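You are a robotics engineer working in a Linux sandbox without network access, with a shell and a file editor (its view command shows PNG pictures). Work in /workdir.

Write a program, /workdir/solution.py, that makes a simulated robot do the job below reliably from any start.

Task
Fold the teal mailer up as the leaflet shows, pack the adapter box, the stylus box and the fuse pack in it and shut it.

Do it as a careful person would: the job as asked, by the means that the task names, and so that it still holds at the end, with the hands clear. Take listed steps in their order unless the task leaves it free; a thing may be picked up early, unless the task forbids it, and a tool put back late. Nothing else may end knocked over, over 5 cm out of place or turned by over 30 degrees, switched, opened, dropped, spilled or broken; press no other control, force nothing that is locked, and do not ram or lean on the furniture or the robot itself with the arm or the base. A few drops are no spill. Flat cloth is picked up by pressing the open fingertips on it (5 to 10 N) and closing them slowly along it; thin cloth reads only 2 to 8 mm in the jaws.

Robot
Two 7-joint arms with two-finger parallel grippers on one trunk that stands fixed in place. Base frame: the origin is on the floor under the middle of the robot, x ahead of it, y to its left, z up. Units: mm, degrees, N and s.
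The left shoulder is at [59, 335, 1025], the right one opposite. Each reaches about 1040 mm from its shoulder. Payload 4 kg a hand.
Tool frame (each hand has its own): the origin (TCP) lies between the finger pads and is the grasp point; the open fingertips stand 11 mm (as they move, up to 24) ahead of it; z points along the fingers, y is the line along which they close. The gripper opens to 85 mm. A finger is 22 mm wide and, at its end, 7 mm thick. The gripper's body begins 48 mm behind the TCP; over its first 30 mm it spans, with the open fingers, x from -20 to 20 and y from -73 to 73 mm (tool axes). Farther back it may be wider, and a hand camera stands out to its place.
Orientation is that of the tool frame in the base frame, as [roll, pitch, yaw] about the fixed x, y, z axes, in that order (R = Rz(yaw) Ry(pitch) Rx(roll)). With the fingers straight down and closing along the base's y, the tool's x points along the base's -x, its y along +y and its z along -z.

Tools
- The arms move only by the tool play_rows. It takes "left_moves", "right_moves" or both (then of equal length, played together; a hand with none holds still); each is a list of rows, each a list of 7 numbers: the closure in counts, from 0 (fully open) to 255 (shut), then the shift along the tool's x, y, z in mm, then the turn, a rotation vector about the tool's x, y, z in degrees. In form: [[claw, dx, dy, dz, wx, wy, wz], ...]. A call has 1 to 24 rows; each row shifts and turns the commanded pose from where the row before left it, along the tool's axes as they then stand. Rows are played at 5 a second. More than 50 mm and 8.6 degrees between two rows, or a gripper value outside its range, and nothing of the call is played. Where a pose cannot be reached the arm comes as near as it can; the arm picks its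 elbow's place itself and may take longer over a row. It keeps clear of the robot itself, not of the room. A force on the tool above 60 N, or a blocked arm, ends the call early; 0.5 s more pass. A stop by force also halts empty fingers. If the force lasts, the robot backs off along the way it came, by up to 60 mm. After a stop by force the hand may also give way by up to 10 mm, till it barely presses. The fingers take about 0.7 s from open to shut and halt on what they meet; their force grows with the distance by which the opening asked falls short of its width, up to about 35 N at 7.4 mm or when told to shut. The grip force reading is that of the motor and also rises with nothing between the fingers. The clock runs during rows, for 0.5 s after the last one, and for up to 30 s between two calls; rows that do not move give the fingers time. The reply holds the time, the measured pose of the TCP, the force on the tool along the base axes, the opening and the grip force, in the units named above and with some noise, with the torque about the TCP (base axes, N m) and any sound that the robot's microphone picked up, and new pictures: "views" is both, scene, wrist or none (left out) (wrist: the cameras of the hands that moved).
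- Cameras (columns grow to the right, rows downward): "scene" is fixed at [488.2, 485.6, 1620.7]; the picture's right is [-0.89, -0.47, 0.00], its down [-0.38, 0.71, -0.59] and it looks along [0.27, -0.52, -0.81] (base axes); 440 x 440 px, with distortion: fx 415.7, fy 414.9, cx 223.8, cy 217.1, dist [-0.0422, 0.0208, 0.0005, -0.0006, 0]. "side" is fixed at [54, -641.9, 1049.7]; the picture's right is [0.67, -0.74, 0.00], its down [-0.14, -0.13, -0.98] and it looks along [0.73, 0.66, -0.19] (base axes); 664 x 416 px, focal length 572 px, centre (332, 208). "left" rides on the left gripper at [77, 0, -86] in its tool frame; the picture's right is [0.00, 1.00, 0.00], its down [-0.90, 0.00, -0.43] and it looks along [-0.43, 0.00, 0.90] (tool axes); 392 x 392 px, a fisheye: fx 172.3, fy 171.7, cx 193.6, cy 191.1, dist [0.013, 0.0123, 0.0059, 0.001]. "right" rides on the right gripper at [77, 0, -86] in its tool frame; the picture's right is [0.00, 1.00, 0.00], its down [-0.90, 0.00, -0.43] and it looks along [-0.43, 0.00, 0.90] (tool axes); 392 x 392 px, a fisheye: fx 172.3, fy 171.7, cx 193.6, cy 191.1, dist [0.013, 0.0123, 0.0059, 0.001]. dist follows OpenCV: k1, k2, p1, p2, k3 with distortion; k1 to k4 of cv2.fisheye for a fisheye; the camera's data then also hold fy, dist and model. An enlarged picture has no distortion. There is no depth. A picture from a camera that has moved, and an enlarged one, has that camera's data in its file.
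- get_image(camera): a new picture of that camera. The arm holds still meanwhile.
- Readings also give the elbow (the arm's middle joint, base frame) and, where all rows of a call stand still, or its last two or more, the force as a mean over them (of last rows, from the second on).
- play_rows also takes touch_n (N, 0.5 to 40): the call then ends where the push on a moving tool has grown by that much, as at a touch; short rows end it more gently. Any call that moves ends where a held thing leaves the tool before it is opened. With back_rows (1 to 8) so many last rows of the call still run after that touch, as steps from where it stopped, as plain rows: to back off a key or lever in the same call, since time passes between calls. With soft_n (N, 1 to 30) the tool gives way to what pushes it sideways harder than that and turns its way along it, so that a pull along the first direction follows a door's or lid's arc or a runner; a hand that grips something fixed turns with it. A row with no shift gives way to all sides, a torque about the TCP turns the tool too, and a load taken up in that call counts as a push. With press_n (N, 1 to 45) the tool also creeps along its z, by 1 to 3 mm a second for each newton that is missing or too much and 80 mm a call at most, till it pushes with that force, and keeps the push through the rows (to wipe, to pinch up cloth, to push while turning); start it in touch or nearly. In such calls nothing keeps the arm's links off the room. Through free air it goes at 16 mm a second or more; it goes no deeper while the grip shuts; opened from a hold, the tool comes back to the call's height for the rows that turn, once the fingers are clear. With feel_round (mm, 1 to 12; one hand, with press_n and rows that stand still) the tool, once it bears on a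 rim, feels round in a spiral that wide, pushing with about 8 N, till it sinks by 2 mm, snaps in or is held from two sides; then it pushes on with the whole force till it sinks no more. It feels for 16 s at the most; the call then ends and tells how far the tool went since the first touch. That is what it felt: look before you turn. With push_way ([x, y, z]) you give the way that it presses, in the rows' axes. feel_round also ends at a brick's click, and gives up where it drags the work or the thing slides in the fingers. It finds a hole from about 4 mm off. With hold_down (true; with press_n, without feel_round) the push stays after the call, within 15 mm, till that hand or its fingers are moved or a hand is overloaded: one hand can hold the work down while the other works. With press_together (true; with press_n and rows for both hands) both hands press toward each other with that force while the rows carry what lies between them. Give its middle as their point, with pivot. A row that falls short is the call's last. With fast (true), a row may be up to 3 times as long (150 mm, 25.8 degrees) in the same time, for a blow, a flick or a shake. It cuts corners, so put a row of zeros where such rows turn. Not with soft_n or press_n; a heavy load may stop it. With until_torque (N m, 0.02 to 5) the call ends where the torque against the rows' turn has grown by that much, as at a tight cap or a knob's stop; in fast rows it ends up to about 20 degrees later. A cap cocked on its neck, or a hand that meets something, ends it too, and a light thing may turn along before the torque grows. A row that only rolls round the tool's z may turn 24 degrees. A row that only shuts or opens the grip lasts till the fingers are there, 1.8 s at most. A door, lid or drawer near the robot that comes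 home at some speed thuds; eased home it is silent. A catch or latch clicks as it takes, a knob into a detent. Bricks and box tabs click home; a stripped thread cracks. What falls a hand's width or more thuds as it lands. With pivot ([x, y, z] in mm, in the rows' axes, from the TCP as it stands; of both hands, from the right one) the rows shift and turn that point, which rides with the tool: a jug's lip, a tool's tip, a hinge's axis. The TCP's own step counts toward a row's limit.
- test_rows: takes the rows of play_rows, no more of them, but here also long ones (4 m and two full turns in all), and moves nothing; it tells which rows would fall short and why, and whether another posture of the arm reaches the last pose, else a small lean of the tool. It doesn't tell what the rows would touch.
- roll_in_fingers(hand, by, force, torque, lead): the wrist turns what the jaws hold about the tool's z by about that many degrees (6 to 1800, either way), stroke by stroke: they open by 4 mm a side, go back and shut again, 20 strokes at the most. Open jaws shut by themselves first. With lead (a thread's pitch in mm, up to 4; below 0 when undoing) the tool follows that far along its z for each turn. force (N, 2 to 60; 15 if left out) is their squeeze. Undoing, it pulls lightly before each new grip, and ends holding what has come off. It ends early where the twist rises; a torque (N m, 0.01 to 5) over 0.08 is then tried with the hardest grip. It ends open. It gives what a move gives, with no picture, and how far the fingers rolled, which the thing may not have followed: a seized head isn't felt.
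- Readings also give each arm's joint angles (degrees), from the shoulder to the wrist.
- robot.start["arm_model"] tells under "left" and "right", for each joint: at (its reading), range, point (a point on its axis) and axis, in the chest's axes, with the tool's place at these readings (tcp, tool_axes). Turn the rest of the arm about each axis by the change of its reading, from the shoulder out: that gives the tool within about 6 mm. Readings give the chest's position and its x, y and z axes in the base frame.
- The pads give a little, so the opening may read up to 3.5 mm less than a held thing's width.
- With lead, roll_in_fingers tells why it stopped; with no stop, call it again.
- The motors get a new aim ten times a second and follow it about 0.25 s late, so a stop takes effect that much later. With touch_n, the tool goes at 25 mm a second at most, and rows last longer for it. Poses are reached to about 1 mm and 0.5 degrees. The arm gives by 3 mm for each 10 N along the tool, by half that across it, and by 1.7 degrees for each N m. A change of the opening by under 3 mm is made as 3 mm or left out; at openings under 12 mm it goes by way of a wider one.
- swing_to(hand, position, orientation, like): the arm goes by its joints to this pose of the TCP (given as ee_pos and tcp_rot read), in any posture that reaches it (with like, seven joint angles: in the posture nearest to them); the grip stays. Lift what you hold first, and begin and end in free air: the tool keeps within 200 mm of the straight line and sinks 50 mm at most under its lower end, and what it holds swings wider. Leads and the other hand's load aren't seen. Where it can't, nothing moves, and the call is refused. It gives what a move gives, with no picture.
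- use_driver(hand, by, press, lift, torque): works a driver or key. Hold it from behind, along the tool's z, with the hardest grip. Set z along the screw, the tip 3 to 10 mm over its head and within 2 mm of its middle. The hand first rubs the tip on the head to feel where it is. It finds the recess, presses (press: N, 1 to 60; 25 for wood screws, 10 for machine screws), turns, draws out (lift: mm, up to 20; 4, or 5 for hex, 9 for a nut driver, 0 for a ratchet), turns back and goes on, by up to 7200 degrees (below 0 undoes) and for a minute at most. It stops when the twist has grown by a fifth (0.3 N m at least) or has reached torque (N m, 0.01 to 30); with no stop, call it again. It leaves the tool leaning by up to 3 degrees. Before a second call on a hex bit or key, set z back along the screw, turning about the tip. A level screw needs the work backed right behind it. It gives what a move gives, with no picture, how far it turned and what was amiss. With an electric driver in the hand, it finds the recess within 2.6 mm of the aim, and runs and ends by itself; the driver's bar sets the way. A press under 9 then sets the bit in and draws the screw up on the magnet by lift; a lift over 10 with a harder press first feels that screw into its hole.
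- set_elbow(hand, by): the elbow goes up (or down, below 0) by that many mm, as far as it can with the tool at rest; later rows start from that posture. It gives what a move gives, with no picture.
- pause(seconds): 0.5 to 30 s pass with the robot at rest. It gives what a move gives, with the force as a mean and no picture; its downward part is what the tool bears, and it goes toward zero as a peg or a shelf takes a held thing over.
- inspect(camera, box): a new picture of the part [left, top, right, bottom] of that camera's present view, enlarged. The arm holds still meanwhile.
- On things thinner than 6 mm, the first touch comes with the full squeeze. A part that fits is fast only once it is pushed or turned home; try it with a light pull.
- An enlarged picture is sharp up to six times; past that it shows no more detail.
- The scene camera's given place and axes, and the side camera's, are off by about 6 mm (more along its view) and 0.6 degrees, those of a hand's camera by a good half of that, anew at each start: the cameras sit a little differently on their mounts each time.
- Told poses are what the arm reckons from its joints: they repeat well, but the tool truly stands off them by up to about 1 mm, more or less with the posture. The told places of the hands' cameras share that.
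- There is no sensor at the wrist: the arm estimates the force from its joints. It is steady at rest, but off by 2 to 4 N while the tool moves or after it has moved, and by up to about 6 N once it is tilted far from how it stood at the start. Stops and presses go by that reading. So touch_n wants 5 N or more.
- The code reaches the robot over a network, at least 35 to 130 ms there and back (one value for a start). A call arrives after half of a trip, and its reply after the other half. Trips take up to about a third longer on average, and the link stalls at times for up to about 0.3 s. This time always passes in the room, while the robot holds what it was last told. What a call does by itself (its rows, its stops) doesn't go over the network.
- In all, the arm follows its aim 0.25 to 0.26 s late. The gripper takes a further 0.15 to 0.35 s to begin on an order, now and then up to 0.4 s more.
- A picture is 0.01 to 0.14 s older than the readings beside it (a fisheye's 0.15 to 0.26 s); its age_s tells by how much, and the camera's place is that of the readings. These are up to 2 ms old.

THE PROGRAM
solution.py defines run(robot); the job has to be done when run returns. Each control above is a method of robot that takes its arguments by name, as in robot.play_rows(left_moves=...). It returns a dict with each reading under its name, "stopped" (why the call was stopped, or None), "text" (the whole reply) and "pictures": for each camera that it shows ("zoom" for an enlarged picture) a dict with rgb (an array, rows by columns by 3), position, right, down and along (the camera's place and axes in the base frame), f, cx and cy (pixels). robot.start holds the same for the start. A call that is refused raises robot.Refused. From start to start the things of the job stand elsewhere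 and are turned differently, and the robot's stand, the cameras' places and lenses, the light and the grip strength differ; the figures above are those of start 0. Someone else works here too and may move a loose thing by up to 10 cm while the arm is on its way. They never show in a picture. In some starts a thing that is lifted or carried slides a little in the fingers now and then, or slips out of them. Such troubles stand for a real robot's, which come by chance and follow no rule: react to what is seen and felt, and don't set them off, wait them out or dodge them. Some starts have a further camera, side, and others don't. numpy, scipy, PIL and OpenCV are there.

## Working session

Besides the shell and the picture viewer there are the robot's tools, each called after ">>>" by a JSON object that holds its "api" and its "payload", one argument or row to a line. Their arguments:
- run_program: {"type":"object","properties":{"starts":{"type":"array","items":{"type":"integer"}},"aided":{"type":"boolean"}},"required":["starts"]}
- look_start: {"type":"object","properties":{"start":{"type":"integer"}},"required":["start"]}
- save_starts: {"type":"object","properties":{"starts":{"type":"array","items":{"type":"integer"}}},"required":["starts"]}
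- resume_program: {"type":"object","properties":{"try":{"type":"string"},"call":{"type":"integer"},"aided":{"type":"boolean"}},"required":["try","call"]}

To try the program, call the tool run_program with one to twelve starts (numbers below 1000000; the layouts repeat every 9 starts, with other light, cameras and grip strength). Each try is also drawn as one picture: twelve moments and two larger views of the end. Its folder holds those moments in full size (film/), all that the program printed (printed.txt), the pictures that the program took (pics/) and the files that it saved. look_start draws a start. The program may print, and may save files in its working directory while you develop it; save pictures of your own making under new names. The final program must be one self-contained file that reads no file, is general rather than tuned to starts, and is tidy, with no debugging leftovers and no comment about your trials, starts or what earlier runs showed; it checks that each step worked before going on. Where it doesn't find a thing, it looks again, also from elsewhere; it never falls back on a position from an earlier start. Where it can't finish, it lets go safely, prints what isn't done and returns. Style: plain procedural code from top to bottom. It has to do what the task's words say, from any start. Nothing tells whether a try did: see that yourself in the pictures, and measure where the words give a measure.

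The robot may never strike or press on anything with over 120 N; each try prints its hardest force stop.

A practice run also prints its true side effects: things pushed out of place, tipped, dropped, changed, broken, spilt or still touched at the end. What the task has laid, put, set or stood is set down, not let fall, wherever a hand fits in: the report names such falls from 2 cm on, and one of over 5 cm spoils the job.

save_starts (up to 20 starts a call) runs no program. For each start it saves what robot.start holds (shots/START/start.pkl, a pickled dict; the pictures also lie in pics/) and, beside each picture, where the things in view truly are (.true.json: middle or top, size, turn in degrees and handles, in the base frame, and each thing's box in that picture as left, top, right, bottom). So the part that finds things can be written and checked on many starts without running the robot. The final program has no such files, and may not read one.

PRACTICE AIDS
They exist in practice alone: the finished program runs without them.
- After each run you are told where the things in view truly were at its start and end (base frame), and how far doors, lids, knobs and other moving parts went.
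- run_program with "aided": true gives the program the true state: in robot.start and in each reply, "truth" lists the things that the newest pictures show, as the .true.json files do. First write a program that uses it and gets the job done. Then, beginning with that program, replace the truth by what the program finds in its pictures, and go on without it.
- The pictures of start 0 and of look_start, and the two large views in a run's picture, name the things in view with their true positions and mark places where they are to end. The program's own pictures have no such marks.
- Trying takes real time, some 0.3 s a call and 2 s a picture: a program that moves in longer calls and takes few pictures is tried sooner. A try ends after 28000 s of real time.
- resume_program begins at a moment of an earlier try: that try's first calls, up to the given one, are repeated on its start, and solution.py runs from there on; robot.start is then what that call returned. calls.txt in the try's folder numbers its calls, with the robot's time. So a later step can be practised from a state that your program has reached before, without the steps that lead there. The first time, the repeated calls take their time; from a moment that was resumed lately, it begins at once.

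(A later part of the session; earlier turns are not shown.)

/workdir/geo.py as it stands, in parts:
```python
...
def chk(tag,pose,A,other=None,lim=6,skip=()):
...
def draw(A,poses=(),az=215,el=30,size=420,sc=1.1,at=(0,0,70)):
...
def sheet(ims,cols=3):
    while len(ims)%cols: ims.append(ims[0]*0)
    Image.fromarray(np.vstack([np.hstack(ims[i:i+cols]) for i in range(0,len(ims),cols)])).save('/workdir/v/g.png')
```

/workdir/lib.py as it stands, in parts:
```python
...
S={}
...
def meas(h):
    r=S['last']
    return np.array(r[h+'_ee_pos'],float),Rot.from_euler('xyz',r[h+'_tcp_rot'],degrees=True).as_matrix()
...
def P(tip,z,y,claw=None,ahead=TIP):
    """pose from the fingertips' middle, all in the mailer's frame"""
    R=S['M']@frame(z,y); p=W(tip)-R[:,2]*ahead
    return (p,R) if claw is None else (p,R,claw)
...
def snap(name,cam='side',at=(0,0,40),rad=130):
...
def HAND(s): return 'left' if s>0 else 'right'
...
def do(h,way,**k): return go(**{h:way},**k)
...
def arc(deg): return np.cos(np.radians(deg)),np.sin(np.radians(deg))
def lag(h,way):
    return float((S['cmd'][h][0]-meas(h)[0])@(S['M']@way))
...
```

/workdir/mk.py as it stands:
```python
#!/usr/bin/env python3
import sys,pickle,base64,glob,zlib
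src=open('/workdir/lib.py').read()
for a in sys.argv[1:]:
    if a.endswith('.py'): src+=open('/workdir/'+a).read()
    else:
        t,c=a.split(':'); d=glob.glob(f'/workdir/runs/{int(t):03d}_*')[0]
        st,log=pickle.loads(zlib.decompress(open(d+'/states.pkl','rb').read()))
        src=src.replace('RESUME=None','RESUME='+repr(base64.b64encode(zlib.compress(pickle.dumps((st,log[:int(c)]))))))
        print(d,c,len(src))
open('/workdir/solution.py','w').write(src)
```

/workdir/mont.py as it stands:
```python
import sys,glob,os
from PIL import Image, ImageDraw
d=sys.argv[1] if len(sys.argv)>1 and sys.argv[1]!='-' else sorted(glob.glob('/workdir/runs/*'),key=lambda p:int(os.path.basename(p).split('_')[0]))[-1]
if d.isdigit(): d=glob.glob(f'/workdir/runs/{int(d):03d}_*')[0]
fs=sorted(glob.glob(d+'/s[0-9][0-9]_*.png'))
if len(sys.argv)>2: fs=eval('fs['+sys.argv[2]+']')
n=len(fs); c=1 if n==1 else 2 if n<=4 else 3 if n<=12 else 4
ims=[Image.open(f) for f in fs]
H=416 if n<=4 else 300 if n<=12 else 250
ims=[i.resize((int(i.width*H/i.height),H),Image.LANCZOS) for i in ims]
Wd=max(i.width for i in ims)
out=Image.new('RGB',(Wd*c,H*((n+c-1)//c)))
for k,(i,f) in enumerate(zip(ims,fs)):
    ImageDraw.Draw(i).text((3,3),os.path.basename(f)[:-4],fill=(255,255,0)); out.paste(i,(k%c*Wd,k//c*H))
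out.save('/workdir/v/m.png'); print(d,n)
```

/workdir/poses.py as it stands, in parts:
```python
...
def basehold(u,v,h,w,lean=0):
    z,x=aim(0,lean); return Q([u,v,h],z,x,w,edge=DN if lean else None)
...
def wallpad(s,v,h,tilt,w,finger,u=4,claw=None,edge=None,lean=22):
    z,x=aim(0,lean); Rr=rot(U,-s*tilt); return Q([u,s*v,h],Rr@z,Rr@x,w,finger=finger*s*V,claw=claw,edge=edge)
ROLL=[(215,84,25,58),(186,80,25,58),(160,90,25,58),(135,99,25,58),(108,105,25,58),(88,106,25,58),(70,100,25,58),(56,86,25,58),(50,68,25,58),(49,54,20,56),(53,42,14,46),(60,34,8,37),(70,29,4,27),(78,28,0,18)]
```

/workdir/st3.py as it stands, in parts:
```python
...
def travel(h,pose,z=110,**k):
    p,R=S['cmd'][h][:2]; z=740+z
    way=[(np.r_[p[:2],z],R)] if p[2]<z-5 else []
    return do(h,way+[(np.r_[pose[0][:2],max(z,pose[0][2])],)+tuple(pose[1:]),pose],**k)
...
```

View /workdir/v/leaf.png

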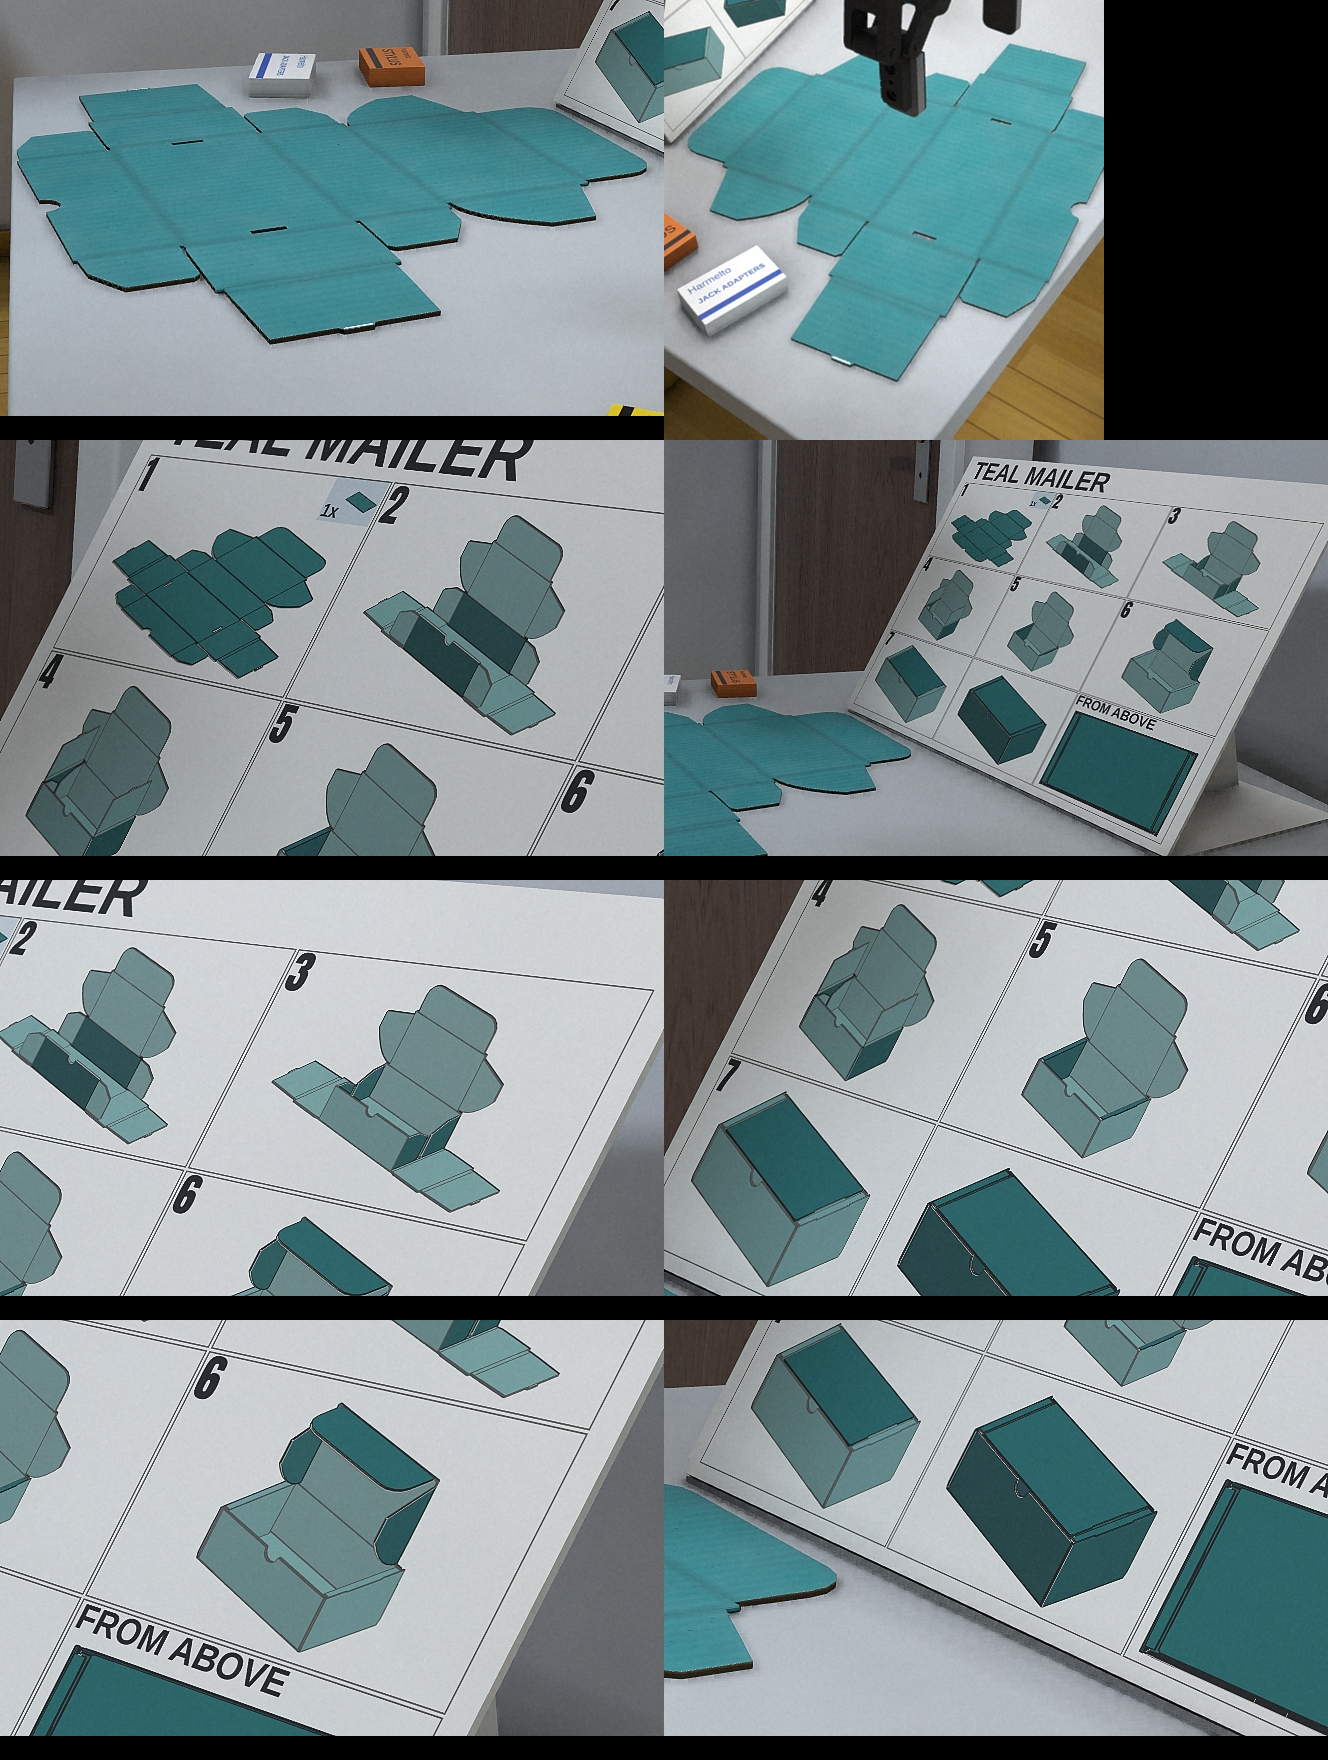

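```bash
cd /workdir; cat > e14.py <<'EOF'
def side_wall(s):
    a=HAND(s); S['watch']=[a+' outer wall',a+' wall top',a+' inner wall','front wall','back wall',a+' front ear',a+' back ear']
    mk=lambda d,h,w=85:wallpad(s,224-d,h,3,w,1,u=-27,lean=0)
    travel(a,mk(-10,60),110)
    do(a,[mk(-9,20),mk(-7,6)]); do(a,[mk(-6,-1.5)]*2,mm=3); d=6
    do(a,[mk(d,-1.5)],mm=3,tag='in'); c=lag(a,-s*V)
    L=64
    at=lambda t,k=1,up=0:mk(d-(1-k)*c+L-L*arc(t)[0]-1.5*arc(t)[1],-1.5+L*arc(t)[1]+up)
    do(a,[at(t) for t in (3,6,10,14,19,25)]+[at(32,.9),at(40,.75),at(48,.6),at(56,.45),at(62,.4)],tag='lift')
    do(a,[at(62,-1,10)],tag='free')
    do(a,[wallpad(s,240,60,20,40,-1,lean=0),wallpad(s,245,30,35,0,-1,lean=0),wallpad(s,243,7,35,0,-1,lean=0),wallpad(s,218,7,35,0,-1,lean=0)],tag='under')
    snap('under',cam='side',at=(0,s*130,50),rad=130)
    def on(t,r,tilt,w,lean): return wallpad(s,93.5+r*arc(t)[0],1.5+r*arc(t)[1],tilt,w,-1,lean=lean)
    do(a,[on(8,118,35,0,0),on(15,114,35,0,4),on(25,112,35,10,8),on(35,110,35,25,12)],mm=15,tag='35')
    do(a,[on(45,108,32,40,16),on(55,106,28,58,20),on(67,106,25,58,22)],mm=15,tag='67')
    way=[wallpad(s,v,h,tilt,w,-1) for v,h,tilt,w in ROLL]
    do(a,way[4:6],mm=15,tag='over')
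    snap('over',cam='side',at=(0,s*70,50),rad=110)
    do(a,way[6:9],mm=10,tag='flat')
    snap('flat',cam='side',at=(0,s*70,50),rad=110)
    do(a,way[9:12],mm=8,tag='down')
    do(a,way[12:]+way[-1:],mm=6,tag='17')
    do(a,[wallpad(s,85,28,0,10,-1,claw=255)]*5,tag='shut')
    snap('shut',cam='side',at=(0,s*70,50),rad=110)
EOF
./mk.py poses.py st3.py e14.py 33:82
```

```text
/workdir/runs/033_start4 82 2276507
```

>>> {"api": "resume_program", "payload": {
  "try": "033_start4",
  "call": 82,
  "aided": true
}}

```text
start 4: the program ran to its end; ended at 210 s after 20 calls; force stops 0; side effects: post box is still touched; picture: runs/036_start4/film.png
truly, at the start (base frame, mm): teal mailer middle [612.0, 42.0, 741.0], turned -80.0 degrees; adapter box middle [686.0, 264.0, 748.0], turned -105.0 degrees; teal mailer inside top [616.0, 43.0, 743.0], turned -80.0 degrees; stylus box middle [774.0, 272.0, 748.0], turned -94.0 degrees; fuse pack middle [736.0, -339.0, 748.0], turned -124.0 degrees; teal mailer right front ear middle [550.0, -82.0, 741.0], turned to -0.0 degrees (shut 90.0, open 0.0); teal mailer right wall top middle [639.0, -115.0, 741.0], turned to -0.0 degrees (shut 90.0, open 0.0); teal mailer left inner wall middle [579.0, 233.0, 741.0], turned to -0.0 degrees (shut 90.0, open 0.0); teal mailer right outer wall middle [633.0, -81.0, 741.0], turned to -0.0 degrees (shut 90.0, open 0.0); teal mailer left front ear middle [512.0, 139.0, 741.0], turned to -0.0 degrees (shut 90.0, open 0.0); teal mailer right inner wall middle [645.0, -149.0, 741.0], turned to -0.0 degrees (shut 90.0, open 0.0); teal mailer left wall top middle [585.0, 200.0, 741.0], turned to -0.0 degrees (shut 90.0, open 0.0); teal mailer left outer wall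 middle [591.0, 166.0, 741.0], turned to -0.0 degrees (shut 90.0, open 0.0); teal mailer front wall middle [530.0, 28.0, 741.0], turned to 0.0 degrees (shut 90.0, open 0.0); teal mailer right back ear middle [711.0, -55.0, 741.0], turned to 0.0 degrees (shut 90.0, open 0.0); teal mailer left back ear middle [673.0, 167.0, 741.0], turned to 0.0 degrees (shut 90.0, open 0.0)
truly, at the end (base frame, mm): teal mailer middle [580.0, 48.0, 741.0], turned -90.0 degrees; adapter box middle [670.0, 221.0, 748.0], turned -122.0 degrees; teal mailer inside top [584.0, 48.0, 743.0], turned -90.0 degrees; stylus box middle [774.0, 272.0, 748.0], turned -94.0 degrees; fuse pack middle [736.0, -339.0, 748.0], turned -124.0 degrees; teal mailer left back ear middle [621.0, 142.0, 778.0], turned to 80.7 degrees (shut 90.0, open 0.0); teal mailer back wall middle [644.0, 49.0, 771.0], turned to 68.2 degrees (shut 90.0, open 0.0); teal mailer left front ear middle [540.0, 139.0, 777.0], turned to 88.1 degrees (shut 90.0, open 0.0); teal mailer right inner wall middle [581.0, -65.0, 816.0], turned to 70.4 degrees (shut 90.0, open 0.0); teal mailer front wall middle [519.0, 48.0, 771.0], turned to 71.0 degrees (shut 90.0, open 0.0); teal mailer left outer wall middle [579.0, 173.0, 742.0], turned to 0.2 degrees (shut 90.0, open 0.0); teal mailer right lid wing middle [665.0, -54.0, 850.0], turned to 27.9 degrees (shut 90.0, open 0.0); teal mailer right wall top middle [581.0, -87.0, 793.0], turned to 18.6 degrees (shut 90.0, open 0.0); teal mailer right front ear middle [541.0, -44.0, 777.0], turned to 85.8 degrees (shut 90.0, open 0.0); teal mailer right back ear middle [623.0, -45.0, 778.0], turned to 79.6 degrees (shut 90.0, open 0.0); teal mailer right outer wall middle [581.0, -66.0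, 766.0], turned to 49.8 degrees (shut 90.0, open 0.0)
truly, parts that move: teal mailer right front ear turns from 90 (shut) to 0 (open) degrees: -0 at the start, -0 to 99.9 on the way, 85.8 at the end; teal mailer right wall top turns from 90 (shut) to 0 (open) degrees: -0 at the start, -0.1 to 40.4 on the way, 18.6 at the end; teal mailer left inner wall turns from 90 (shut) to 0 (open) degrees: -0 at the start, -0 to -0 on the way, -0 at the end; teal mailer right outer wall turns from 90 (shut) to 0 (open) degrees: -0 at the start, -0 to 93.3 on the way, 49.8 at the end; teal mailer left front ear turns from 90 (shut) to 0 (open) degrees: -0 at the start, -0 to 88.1 on the way, 88.1 at the end; teal mailer right inner wall turns from 90 (shut) to 0 (open) degrees: -0 at the start, -0 to 128.1 on the way, 70.4 at the end; teal mailer left wall top turns from 90 (shut) to 0 (open) degrees: -0 at the start, -0 to 1.1 on the way, 1.1 at the end; teal mailer left outer wall turns from 90 (shut) to 0 (open) degrees: -0 at the start, -0 to 0.2 on the way, 0.2 at the end
 71.8 69.6 86.7 79.5 | 1,0,1 y1 t0
#88 [free] 193s r -28,-153,78 e -1,0,-1 F 0,-1,-1 w85 | 10.6 9.6 37.0 71.8 69.6 86.7 79.5 | 1,0,1 y1 t0
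#89 [under] 195s r 3,-232,27 e -1,0,0 F 0,0,1 w0 | 1.7 3.3 23.1 71.8 69.6 86.7 79.5 | 1,0,1 y1 t0
  angles under {'back wall': 70, 'front wall': 72, 'left back ear': 81, 'left front ear': 88, 'left wall top': 1, 'lid': -1, 'right back ear': 80, 'right front ear': 87, 'right inner wall': 23, 'right lid wing': 28, 'right outer wall': 2, 'right wall top': 3} base [ 1. -0.  1.] -89.0 0
#91 [35] 196s r -1,-208,76 e 0,0,-1 F 0,-1,0 w25 | 19.6 11.1 40.6 71.8 69.6 86.7 79.5 | 1,0,1 y1 t0
#92 [67] 198s r -4,-169,104 e 0,0,0 F 2,-2,1 w58 | 48.0 12.7 44.4 71.8 69.6 86.7 79.5 | 1,0,1 y1 t0
#93 [over] 199s r -4,-122,110 e -1,0,0 F 1,-1,0 w58 | 76.0 11.7 41.9 71.8 68.6 86.7 83.3 | 1,0,1 y1 t0
  angles over {'back wall': 69, 'front wall': 72, 'left back ear': 81, 'left front ear': 88, 'left wall top': 1, 'lid': -1, 'right back ear': 84, 'right front ear': 87, 'right inner wall': 41, 'right lid wing': 28, 'right outer wall': 77, 'right wall top': 11} base [ 1. -0.  1.] -89.0 0
#95 [flat] 202s r -4,-84,72 e -1,0,0 F 2,1,2 w58 | 93.3 16.2 79.7 71.8 68.3 99.9 98.2 | 2,0,1 y0 t0
  angles flat {'back wall': 68, 'front wall': 72, 'left back ear': 81, 'left front ear': 88, 'left wall top': 1, 'lid': -1, 'right back ear': 98, 'right front ear': 100, 'right inner wall': 80, 'right lid wing': 28, 'right outer wall': 93, 'right wall top': 16} base [ 2. -0.  1.] -90.0 0
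#97 [down] 203s r -5,-81,54 e 0,0,2 F 2,0,1 w36 | 90.0 13.0 128.1 71.7 68.2 89.5 89.6 | 2,0,1 y0 t0
#98 [17] 205s r -5,-84,54 e 0,3,3 F 1,4,3 w24 | 90.4 33.0 124.6 71.7 68.2 89.9 90.0 | 2,0,1 y0 t0
#99 [shut] 207s r -5,-86,53 e 0,4,3 F 2,5,2 w20 | 90.3 40.2 123.3 71.5 68.2 89.9 89.9 | 2,-1,1 y0 t0
  angles shut {'back wall': 68, 'front wall': 72, 'left back ear': 81, 'left front ear': 88, 'left wall top': 1, 'lid': -1, 'right back ear': 90, 'right front ear': 90, 'right inner wall': 123, 'right lid wing': 28, 'right outer wall': 90, 'right wall top': 40} base [ 2. -1.  1.] -90.0 0
#101 [open] 210s r -6,-90,142 e -1,0,1 F 1,0,0 w30 | 49.8 18.6 70.5 71.0 68.2 85.8 79.7 | 2,-1,1 y0 t0
  angles end {'back wall': 68, 'front wall': 71, 'left back ear': 81, 'left front ear': 88, 'left wall top': 1, 'lid': -1, 'right back ear': 80, 'right front ear': 86, 'right inner wall': 70, 'right lid wing': 28, 'right outer wall': 50, 'right wall top': 19} base [ 2. -1.  1.] -90.0 0
calls 102 real 51
```

```bash
cd /workdir; head -8 runs/036_start4/printed.txt; python3 mont.py
```

```text
#82 [hold] 182s l 10,41,29 e 1,-1,0 F -15,7,40 w0 | 88.1 71.8 | 0,0,1 y1 t0
#86 [in] 189s r -27,-181,13 e 0,-5,1 F 1,-8,4 w86 | 0.2 -0.1 -0.0 71.8 69.6 86.7 79.5 | 1,0,1 y1 t0
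#87 [lift] 192s r -27,-147,68 e 0,0,0 F 1,-2,3 w85 | -0.0 14.7 50.3 71.8 69.6 86.7 79.5 | 1,0,1 y1 t0
#88 [free] 193s r -28,-153,78 e -1,0,-1 F 0,-1,-1 w85 | 10.6 9.6 37.0 71.8 69.6 86.7 79.5 | 1,0,1 y1 t0
#89 [under] 195s r 3,-232,27 e -1,0,0 F 0,0,1 w0 | 1.7 3.3 23.1 71.8 69.6 86.7 79.5 | 1,0,1 y1 t0
  angles under {'back wall': 70, 'front wall': 72, 'left back ear': 81, 'left front ear': 88, 'left wall top': 1, 'lid': -1, 'right back ear': 80, 'right front ear': 87, 'right inner wall': 23, 'right lid wing': 28, 'right outer wall': 2, 'right wall top': 3} base [ 1. -0.  1.] -89.0 0
#91 [35] 196s r -1,-208,76 e 0,0,-1 F 0,-1,0 w25 | 19.6 11.1 40.6 71.8 69.6 86.7 79.5 | 1,0,1 y1 t0
#92 [67] 198s r -4,-169,104 e 0,0,0 F 2,-2,1 w58 | 48.0 12.7 44.4 71.8 69.6 86.7 79.5 | 1,0,1 y1 t0
/workdir/runs/036_start4 5
```

View /workdir/v/m.png

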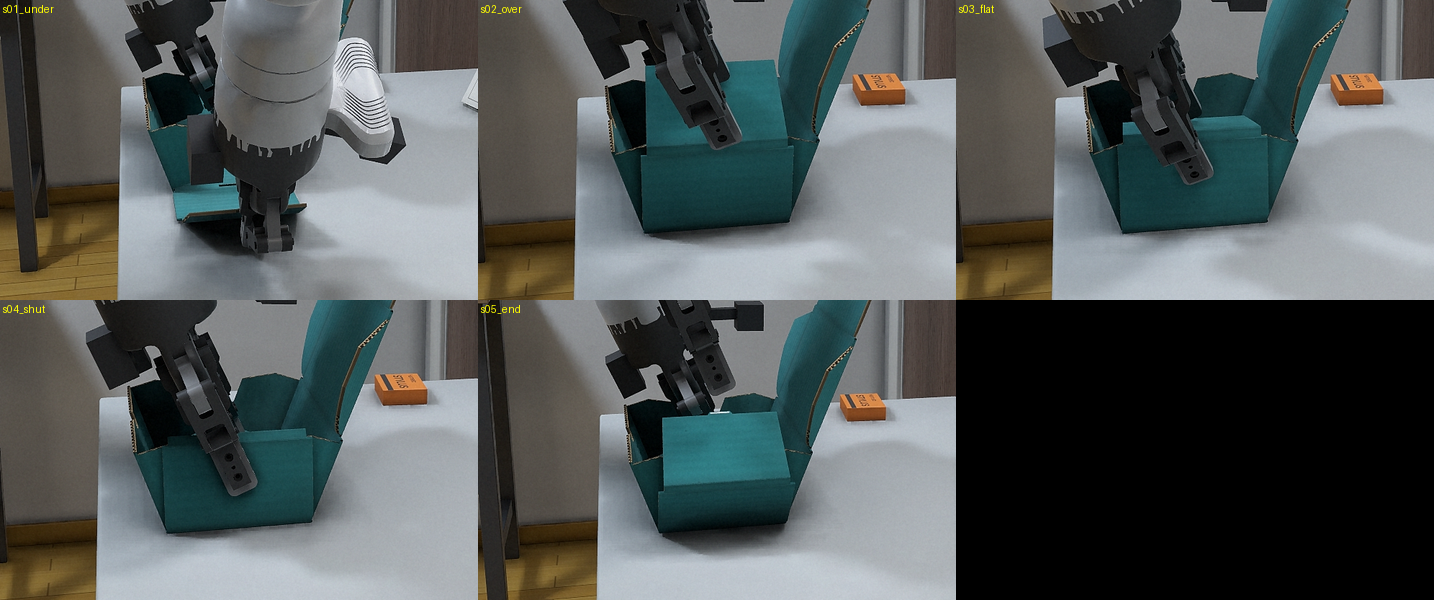

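```bash
cd /workdir; python3 - <<'EOF'
s=open('e14.py').read()
i=s.index("    do(a,way[6:9]")
s=s[:i]+'''    P=lambda *L:[wallpad(s,v,h,tilt,w,-1) for v,h,tilt,w in L]
    do(a,P((72,98,25,58),(62,84,25,52),(60,68,25,48)),mm=10,tag='flat')
    do(a,P((62,56,20,42),(66,46,14,34)),mm=8,tag='down')
    do(a,P((71,36,8,27),(75,28,4,22)),mm=4,tag='28')
    do(a,P((78,22,2,18),(81,17,0,15)),mm=3,tag='17')
    do(a,P((84,12,0,12)),mm=3,tag='12')
    snap('12',cam='side',at=(0,s*70,50),rad=110)
    p,R=S['cmd'][a]
    do(a,[(p,R,255)]*3,tag='shut')
    snap('shut',cam='side',at=(0,s*70,50),rad=110)
    snap('shut',cam='left')
'''
open('e14.py','w').write(s)
EOF
./mk.py poses.py st3.py e14.py 36:94
```

```text
/workdir/runs/036_start4 94 2297101
```

>>> {"api": "resume_program", "payload": {
  "try": "036_start4",
  "call": 94,
  "aided": true
}}

```text
start 4: the program ran to its end; ended at 213 s after 12 calls; force stops 0; side effects: post box is still touched; picture: runs/037_start4/film.png
truly, at the start (base frame, mm): teal mailer middle [612.0, 42.0, 741.0], turned -80.0 degrees; adapter box middle [686.0, 264.0, 748.0], turned -105.0 degrees; teal mailer inside top [616.0, 43.0, 743.0], turned -80.0 degrees; stylus box middle [774.0, 272.0, 748.0], turned -94.0 degrees; fuse pack middle [736.0, -339.0, 748.0], turned -124.0 degrees; teal mailer right front ear middle [550.0, -82.0, 741.0], turned to -0.0 degrees (shut 90.0, open 0.0); teal mailer right wall top middle [639.0, -115.0, 741.0], turned to -0.0 degrees (shut 90.0, open 0.0); teal mailer left inner wall middle [579.0, 233.0, 741.0], turned to -0.0 degrees (shut 90.0, open 0.0); teal mailer right outer wall middle [633.0, -81.0, 741.0], turned to -0.0 degrees (shut 90.0, open 0.0); teal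 mailer left front ear middle [512.0, 139.0, 741.0], turned to -0.0 degrees (shut 90.0, open 0.0); teal mailer right inner wall middle [645.0, -149.0, 741.0], turned to -0.0 degrees (shut 90.0, open 0.0); teal mailer left wall top middle [585.0, 200.0, 741.0], turned to -0.0 degrees (shut 90.0, open 0.0); teal mailer left outer wall middle [591.0, 166.0, 741.0], turned to -0.0 degrees (shut 90.0, open 0.0); teal mailer front wall middle [530.0, 28.0, 741.0], turned to 0.0 degrees (shut 90.0, open 0.0); teal mailer right back ear middle [711.0, -55.0, 741.0], turned to 0.0 degrees (shut 90.0, open 0.0); teal mailer left back ear middle [673.0, 167.0, 741.0], turned to 0.0 degrees (shut 90.0, open 0.0)
truly, at the end (base frame, mm): teal mailer middle [580.0, 48.0, 741.0], turned -90.0 degrees; adapter box middle [671.0, 221.0, 748.0], turned -121.0 degrees; teal mailer inside top [584.0, 48.0, 743.0], turned -90.0 degrees; stylus box middle [774.0, 272.0, 748.0], turned -94.0 degrees; fuse pack middle [736.0, -339.0, 748.0], turned -124.0 degrees; teal mailer left back ear middle [622.0, 141.0, 778.0], turned to 80.7 degrees (shut 90.0, open 0.0); teal mailer back wall middle [643.0, 48.0, 771.0], turned to 68.0 degrees (shut 90.0, open 0.0); teal mailer left front ear middle [539.0, 138.0, 777.0], turned to 88.1 degrees (shut 90.0, open 0.0); teal mailer right inner wall middle [580.0, -60.0, 813.0], turned to 70.9 degrees (shut 90.0, open 0.0); teal mailer front wall middle [518.0, 48.0, 771.0], turned to 70.1 degrees (shut 90.0, open 0.0); teal mailer left outer wall middle [580.0, 173.0, 742.0], turned to 0.2 degrees (shut 90.0, open 0.0); teal mailer right lid wing middle [665.0, -54.0, 850.0], turned to 27.9 degrees (shut 90.0, open 0.0); teal mailer right wall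 top middle [580.0, -86.0, 794.0], turned to 27.3 degrees (shut 90.0, open 0.0); teal mailer right front ear middle [540.0, -44.0, 777.0], turned to 85.9 degrees (shut 90.0, open 0.0); teal mailer right back ear middle [622.0, -46.0, 778.0], turned to 79.6 degrees (shut 90.0, open 0.0); teal mailer right outer wall middle [580.0, -65.0, 766.0], turned to 51.3 degrees (shut 90.0, open 0.0)
truly, parts that move: teal mailer right front ear turns from 90 (shut) to 0 (open) degrees: -0 at the start, -0 to 90 on the way, 85.9 at the end; teal mailer right wall top turns from 90 (shut) to 0 (open) degrees: -0 at the start, -0.1 to 55 on the way, 27.3 at the end; teal mailer left inner wall turns from 90 (shut) to 0 (open) degrees: -0 at the start, -0 to -0 on the way, -0 at the end; teal mailer right outer wall turns from 90 (shut) to 0 (open) degrees: -0 at the start, -0 to 90.4 on the way, 51.3 at the end; teal mailer left front ear turns from 90 (shut) to 0 (open) degrees: -0 at the start, -0 to 88.1 on the way, 88.1 at the end; teal mailer right inner wall turns from 90 (shut) to 0 (open) degrees: -0 at the start, -0 to 125.5 on the way, 70.9 at the end; teal mailer left wall top turns from 90 (shut) to 0 (open) degrees: -0 at the start, -0 to 1.1 on the way, 1.1 at the end; teal mailer left outer wall turns from 90 (shut) to 0 (open) degrees: -0 at the start, -0 to 0.2 on the way, 0.2 at the end
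  angles over {'back wall': 69, 'front wall': 72, 'left back ear': 81, 'left front ear': 88, 'left wall top': 1, 'lid': -1, 'right back ear': 84, 'right front ear': 87, 'right inner wall': 41, 'right lid wing': 28, 'right outer wall': 77, 'right wall top': 11} base [ 1. -0.  1.] -89.0 0
#95 [flat] 202s r -4,-90,76 e 0,0,0 F 2,0,2 w49 | 88.0 15.8 85.6 71.8 68.3 88.7 88.6 | 2,0,1 y0 t0
#96 [down] 203s r -6,-86,63 e -1,2,0 F 0,2,3 w35 | 88.6 13.2 121.2 71.6 68.3 88.9 88.8 | 2,0,1 y0 t0
#97 [28] 204s r -5,-85,56 e 0,3,7 F -1,2,9 w24 | 90.4 29.3 125.5 71.6 68.3 90.0 90.1 | 2,0,1 y0 t0
#98 [17] 206s r -4,-86,50 e 2,3,10 F 0,0,15 w20 | 90.3 41.3 122.8 71.4 68.3 89.9 89.9 | 2,0,1 y0 t0
#99 [12] 208s r -3,-87,45 e 2,3,11 F 0,1,15 w16 | 90.4 47.6 122.2 71.2 68.3 89.9 89.9 | 2,0,1 y0 t0
  angles 12 {'back wall': 68, 'front wall': 71, 'left back ear': 81, 'left front ear': 88, 'left wall top': 1, 'lid': -1, 'right back ear': 90, 'right front ear': 90, 'right inner wall': 122, 'right lid wing': 28, 'right outer wall': 90, 'right wall top': 48} base [ 2. -0.  1.] -90.0 0
#101 [shut] 210s r -2,-90,42 e 3,0,8 F 1,0,11 w10 | 90.4 54.6 123.3 70.7 68.2 89.8 89.8 | 2,-1,1 y0 t0
  angles shut {'back wall': 68, 'front wall': 71, 'left back ear': 81, 'left front ear': 88, 'left wall top': 1, 'lid': -1, 'right back ear': 90, 'right front ear': 90, 'right inner wall': 123, 'right lid wing': 28, 'right outer wall': 90, 'right wall top': 55} base [ 2. -1.  1.] -90.0 0
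  angles shut {'back wall': 68, 'front wall': 71, 'left back ear': 81, 'left front ear': 88, 'left wall top': 1, 'lid': -1, 'right back ear': 90, 'right front ear': 90, 'right inner wall': 123, 'right lid wing': 28, 'right outer wall': 90, 'right wall top': 55} base [ 2. -1.  1.] -90.0 0
#105 [open] 212s r -5,-90,142 e 0,0,0 F 1,0,-1 w30 | 51.3 27.3 70.9 70.1 68.0 85.9 79.6 | 2,-1,1 y0 t0
  angles end {'back wall': 68, 'front wall': 70, 'left back ear': 81, 'left front ear': 88, 'left wall top': 1, 'lid': -1, 'right back ear': 80, 'right front ear': 86, 'right inner wall': 71, 'right lid wing': 28, 'right outer wall': 51, 'right wall top': 27} base [ 2. -1.  1.] -90.0 0
calls 106 real 34
```

```bash
cd /workdir; python3 mont.py
```

```text
/workdir/runs/037_start4 4
```

View /workdir/v/m.png

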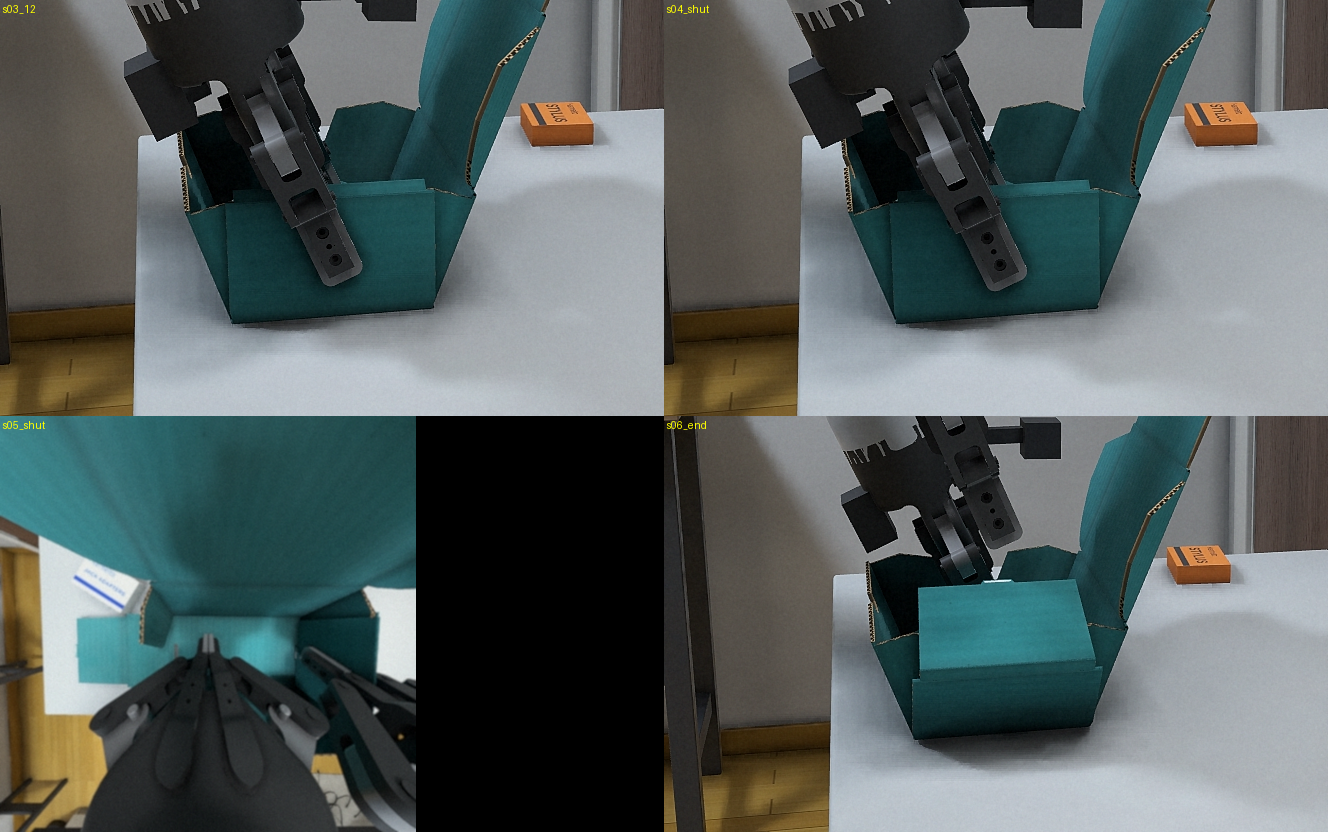

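```bash
cd /workdir; python3 - <<'EOF'
s=open('e14.py').read()
i=s.index("    snap('shut',cam='side'")
s=s[:i]+'''    for k in range(1,5):
        do(a,[(p+[0,0,-4*k],R,255)],mm=2,tag='push')
    snap('shut',cam='side',at=(0,s*70,50),rad=110)
'''
open('e14.py','w').write(s)
EOF
./mk.py poses.py st3.py e14.py 37:101
```

```text
/workdir/runs/037_start4 101 2309855
```

>>> {"api": "resume_program", "payload": {
  "try": "037_start4",
  "call": 101,
  "aided": true
}}

```text
start 4: the program ran to its end; ended at 216 s after 7 calls; force stops 1, the hardest at 60 N; side effects: post box is still touched; post box right side is still touched; post box right inner is still touched; picture: runs/038_start4/film.png
truly, at the start (base frame, mm): teal mailer middle [612.0, 42.0, 741.0], turned -80.0 degrees; adapter box middle [686.0, 264.0, 748.0], turned -105.0 degrees; teal mailer inside top [616.0, 43.0, 743.0], turned -80.0 degrees; stylus box middle [774.0, 272.0, 748.0], turned -94.0 degrees; fuse pack middle [736.0, -339.0, 748.0], turned -124.0 degrees; teal mailer right front ear middle [550.0, -82.0, 741.0], turned to -0.0 degrees (shut 90.0, open 0.0); teal mailer right wall top middle [639.0, -115.0, 741.0], turned to -0.0 degrees (shut 90.0, open 0.0); teal mailer left inner wall middle [579.0, 233.0, 741.0], turned to -0.0 degrees (shut 90.0, open 0.0); teal mailer right outer wall middle [633.0, -81.0, 741.0], turned to -0.0 degrees (shut 90.0, open 0.0); teal mailer left front ear middle [512.0, 139.0, 741.0], turned to -0.0 degrees (shut 90.0, open 0.0); teal mailer right inner wall middle [645.0, -149.0, 741.0], turned to -0.0 degrees (shut 90.0, open 0.0); teal mailer left wall top middle [585.0, 200.0, 741.0], turned to -0.0 degrees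 (shut 90.0, open 0.0); teal mailer left outer wall middle [591.0, 166.0, 741.0], turned to -0.0 degrees (shut 90.0, open 0.0); teal mailer front wall middle [530.0, 28.0, 741.0], turned to 0.0 degrees (shut 90.0, open 0.0); teal mailer right back ear middle [711.0, -55.0, 741.0], turned to 0.0 degrees (shut 90.0, open 0.0); teal mailer left back ear middle [673.0, 167.0, 741.0], turned to 0.0 degrees (shut 90.0, open 0.0)
truly, at the end (base frame, mm): teal mailer middle [579.0, 40.0, 741.0], turned -90.0 degrees; adapter box middle [672.0, 221.0, 748.0], turned -120.0 degrees; teal mailer inside top [583.0, 40.0, 743.0], turned -90.0 degrees; stylus box middle [774.0, 272.0, 748.0], turned -94.0 degrees; fuse pack middle [736.0, -339.0, 748.0], turned -124.0 degrees; teal mailer right inner wall middle [578.0, -37.0, 781.0], turned to 114.5 degrees (shut 90.0, open 0.0); teal mailer right outer wall middle [578.0, -54.0, 773.0], turned to 89.5 degrees (shut 90.0, open 0.0); teal mailer right wall top middle [578.0, -52.0, 807.0], turned to 42.5 degrees (shut 90.0, open 0.0); teal mailer right front ear middle [537.0, -50.0, 778.0], turned to 89.3 degrees (shut 90.0, open 0.0); teal mailer right back ear middle [620.0, -51.0, 778.0], turned to 89.3 degrees (shut 90.0, open 0.0); teal mailer left back ear middle [622.0, 133.0, 778.0], turned to 80.6 degrees (shut 90.0, open 0.0); teal mailer left front ear middle [538.0, 131.0, 778.0], turned to 88.0 degrees (shut 90.0, open 0.0); teal mailer back wall middle [642.0, 39.0, 771.0], turned to 67.3 degrees (shut 90.0, open 0.0); teal mailer left outer wall middle [580.0, 165.0, 742.0], turned to 0.2 degrees (shut 90.0, open 0.0); teal mailer front wall middle [516.0, 40.0, 771.0], turned to 69.5 degrees (shut 90.0, open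 0.0); teal mailer right lid wing middle [664.0, -63.0, 850.0], turned to 27.9 degrees (shut 90.0, open 0.0)
truly, parts that move: teal mailer right front ear turns from 90 (shut) to 0 (open) degrees: -0 at the start, -0 to 90 on the way, 89.3 at the end; teal mailer right wall top turns from 90 (shut) to 0 (open) degrees: -0 at the start, -0 to 56.8 on the way, 42.5 at the end; teal mailer left inner wall turns from 90 (shut) to 0 (open) degrees: -0 at the start, -0 to -0 on the way, -0 at the end; teal mailer right outer wall turns from 90 (shut) to 0 (open) degrees: -0 at the start, -0 to 90.4 on the way, 89.5 at the end; teal mailer left front ear turns from 90 (shut) to 0 (open) degrees: -0 at the start, -0 to 88.1 on the way, 88 at the end; teal mailer right inner wall turns from 90 (shut) to 0 (open) degrees: -0 at the start, -0 to 125.5 on the way, 114.5 at the end; teal mailer left wall top turns from 90 (shut) to 0 (open) degrees: -0 at the start, -0 to -0 on the way, -0 at the end; teal mailer left outer wall turns from 90 (shut) to 0 (open) degrees: -0 at the start, -0 to 0.2 on the way, 0.2 at the end
#101 [shut] 210s r -2,-90,42 e 3,0,8 F 1,0,11 w10 | 90.4 54.6 123.3 70.7 68.2 89.8 89.8 | 2,-1,1 y0 t0
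#102 [push] 212s r -3,-90,43 e 3,0,12 F -1,-1,16 w10 | 90.3 55.5 122.9 70.4 68.0 89.8 89.8 | 2,-1,1 y0 t0
#103 [push] 213s r -2,-91,40 e 3,-1,13 F -2,-3,20 w10 | 90.3 56.1 122.8 70.2 67.9 89.8 89.7 | 2,-1,1 y0 t0
#104 [push] 214s r -1,-91,36 e 4,-1,13 F -1,-4,20 w9 | 90.3 56.7 122.7 70.1 67.9 89.7 89.7 | 2,-1,1 y0 t0
#105 [push] 214s r -1,-91,32 e 5,-1,13 F -1,-4,21 w9 | 90.3 56.8 122.6 69.9 67.8 89.7 89.7 | 2,-1,1 y0 t0
  angles shut {'back wall': 68, 'front wall': 70, 'left back ear': 81, 'left front ear': 88, 'left wall top': 1, 'lid': -1, 'right back ear': 90, 'right front ear': 90, 'right inner wall': 123, 'right lid wing': 28, 'right outer wall': 90, 'right wall top': 57} base [ 2. -1.  1.] -90.0 0
#107 [open] 216s r -4,-89,42 e 0,0,0 F 3,0,-1 w30 STOP stopped in row 3 (left hand): the force on the tool passed its limit at 60 N (the readings are from after the stop); the commanded pose is now the measured one <stops so far=1, the hardest at 60 N> <stopped in row 3 (left hand)=the force on the tool passed its limit at 60 N (the readings are from after the stop); the commanded pose is now the measured one> | 89.5 42.5 114.5 69.5 67.3 89.3 89.3 | 1,-9,1 y0 t0
  angles end {'back wall': 67, 'front wall': 70, 'left back ear': 81, 'left front ear': 88, 'left wall top': 1, 'lid': -1, 'right back ear': 89, 'right front ear': 89, 'right inner wall': 114, 'right lid wing': 28, 'right outer wall': 90, 'right wall top': 42} base [ 0.8 -9.   1. ] -90.0 0
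calls 108 real 19
```

```bash
cd /workdir
cat > t5.py <<'EOF'
exec(open('geo.py').read()); exec(open('poses.py').read())
s=-1
A={'front':71,'back':69,'bear':88,'fear':88,'outerR':90,'topR':90,'innerR':90,'wingR':28}
H=basehold(8,42,3,0,23)
for lean,u in ((22,4),(30,25),(34,28)):
  for h in (20,14,10):
    p=wallpad(s,85,h,0,10,-1,u=u,lean=lean)
    chk(f'{lean} {u} {h}',p,A,H,skip=('outerR','innerR'))
sheet([draw(A,[wallpad(s,85,10,0,10,-1,u=25,lean=32),H],az=a,el=e) for a,e in ((270,0),(180,10),(225,30))])
EOF
python3 t5.py
```

```text
22 4 20 bearR:pad+ 2; fearR:pad+ 2; topR:joint+ 1; HAND:olink- 16
22 4 14 bearR:pad+ 2; fearR:pad+ 2; topR:joint+ 1; HAND:olink- 13
22 4 10 base:pad- 3; bearR:pad+ 2; fearR:pad+ 2; topR:ilink+ 1; HAND:olink- 12
30 25 20 bearR:pad+ 2; fearR:ilink+ 5; topR:joint+ 1; HAND:olink- 11
30 25 14 base:pad- 6; bearR:pad+ 2; fearR:ilink+ 3; topR:joint+ 1; HAND:olink- 8
30 25 10 base:pad- 2; bearR:pad+ 2; fearR:ilink+ 3; topR:palm 0; HAND:olink- 7
34 28 20 bearR:pad+ 2; fearR:ilink+ 4; topR:joint+ 1; HAND:olink- 10
34 28 14 base:pad- 5; bearR:pad+ 2; fearR:ilink+ 3; topR:palm 1; HAND:olink- 7
34 28 10 base:pad- 1; bearR:pad+ 2; fearR:ilink+ 3; topR:palm -3; HAND:olink- 7
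```

View /workdir/v/g.png

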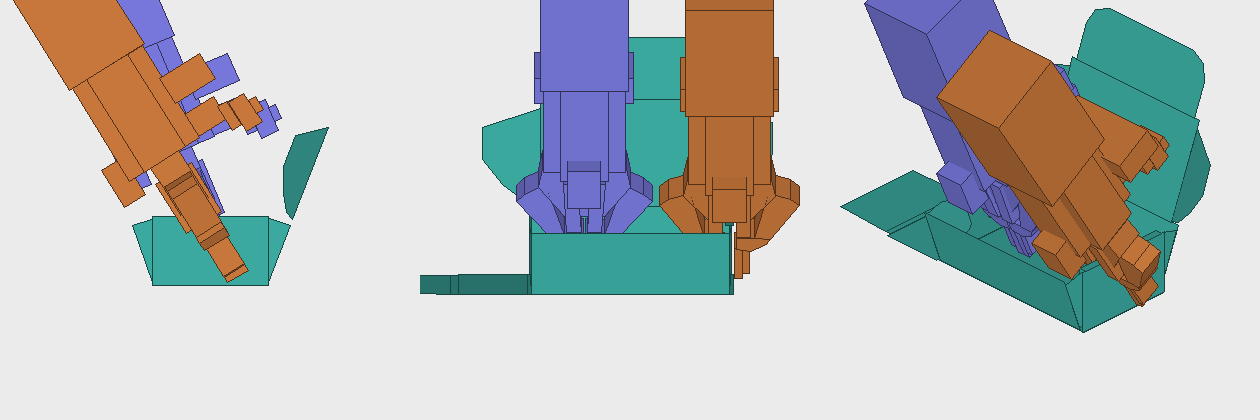

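```bash
cd /workdir; python3 - <<'EOF'
s=open('e14.py').read()
i=s.index("    P=lambda *L")
s=s[:i]+'''    P=lambda *L:[wallpad(s,v,h,tilt,w,-1,u=u,lean=lean) for v,h,tilt,w,u,lean in L]
    do(a,P((72,100,25,58,8,26),(62,86,25,52,12,30),(60,72,25,48,14,33)),mm=10,tag='flat')
    do(a,P((62,60,20,42,16,35),(66,50,14,34,18,35)),mm=8,tag='down')
    do(a,P((71,40,8,27,22,35),(75,32,4,22,25,35)),mm=4,tag='32')
    do(a,P((78,24,2,18,27,35),(81,18,0,15,28,35)),mm=3,tag='18')
    do(a,P((83,12,0,13,28,35)),mm=3,tag='12')
    p,R=S['cmd'][a]
    for k in range(1,5):
        do(a,[(p+[0,0,-4*k],R)],mm=2,tag='push')
    snap('12',cam='side',at=(0,s*70,50),rad=110)
    p,R=S['cmd'][a]
    do(a,[(p,R,255)]*3,tag='shut')
    snap('shut',cam='side',at=(0,s*70,50),rad=110)
    p,R=meas(a)
    do(a,[(p,R)])
    do(a,[(p,R,170)]*3,tag='open')
    do(a,[(p-R[:,2]*70,R)],tag='out')
    snap('end',cam='side',at=(0,-40,50),rad=130)
    raise SystemExit
'''
open('e14.py','w').write(s)
EOF
./mk.py poses.py st3.py e14.py 36:94
```

```text
/workdir/runs/036_start4 94 2297425
```

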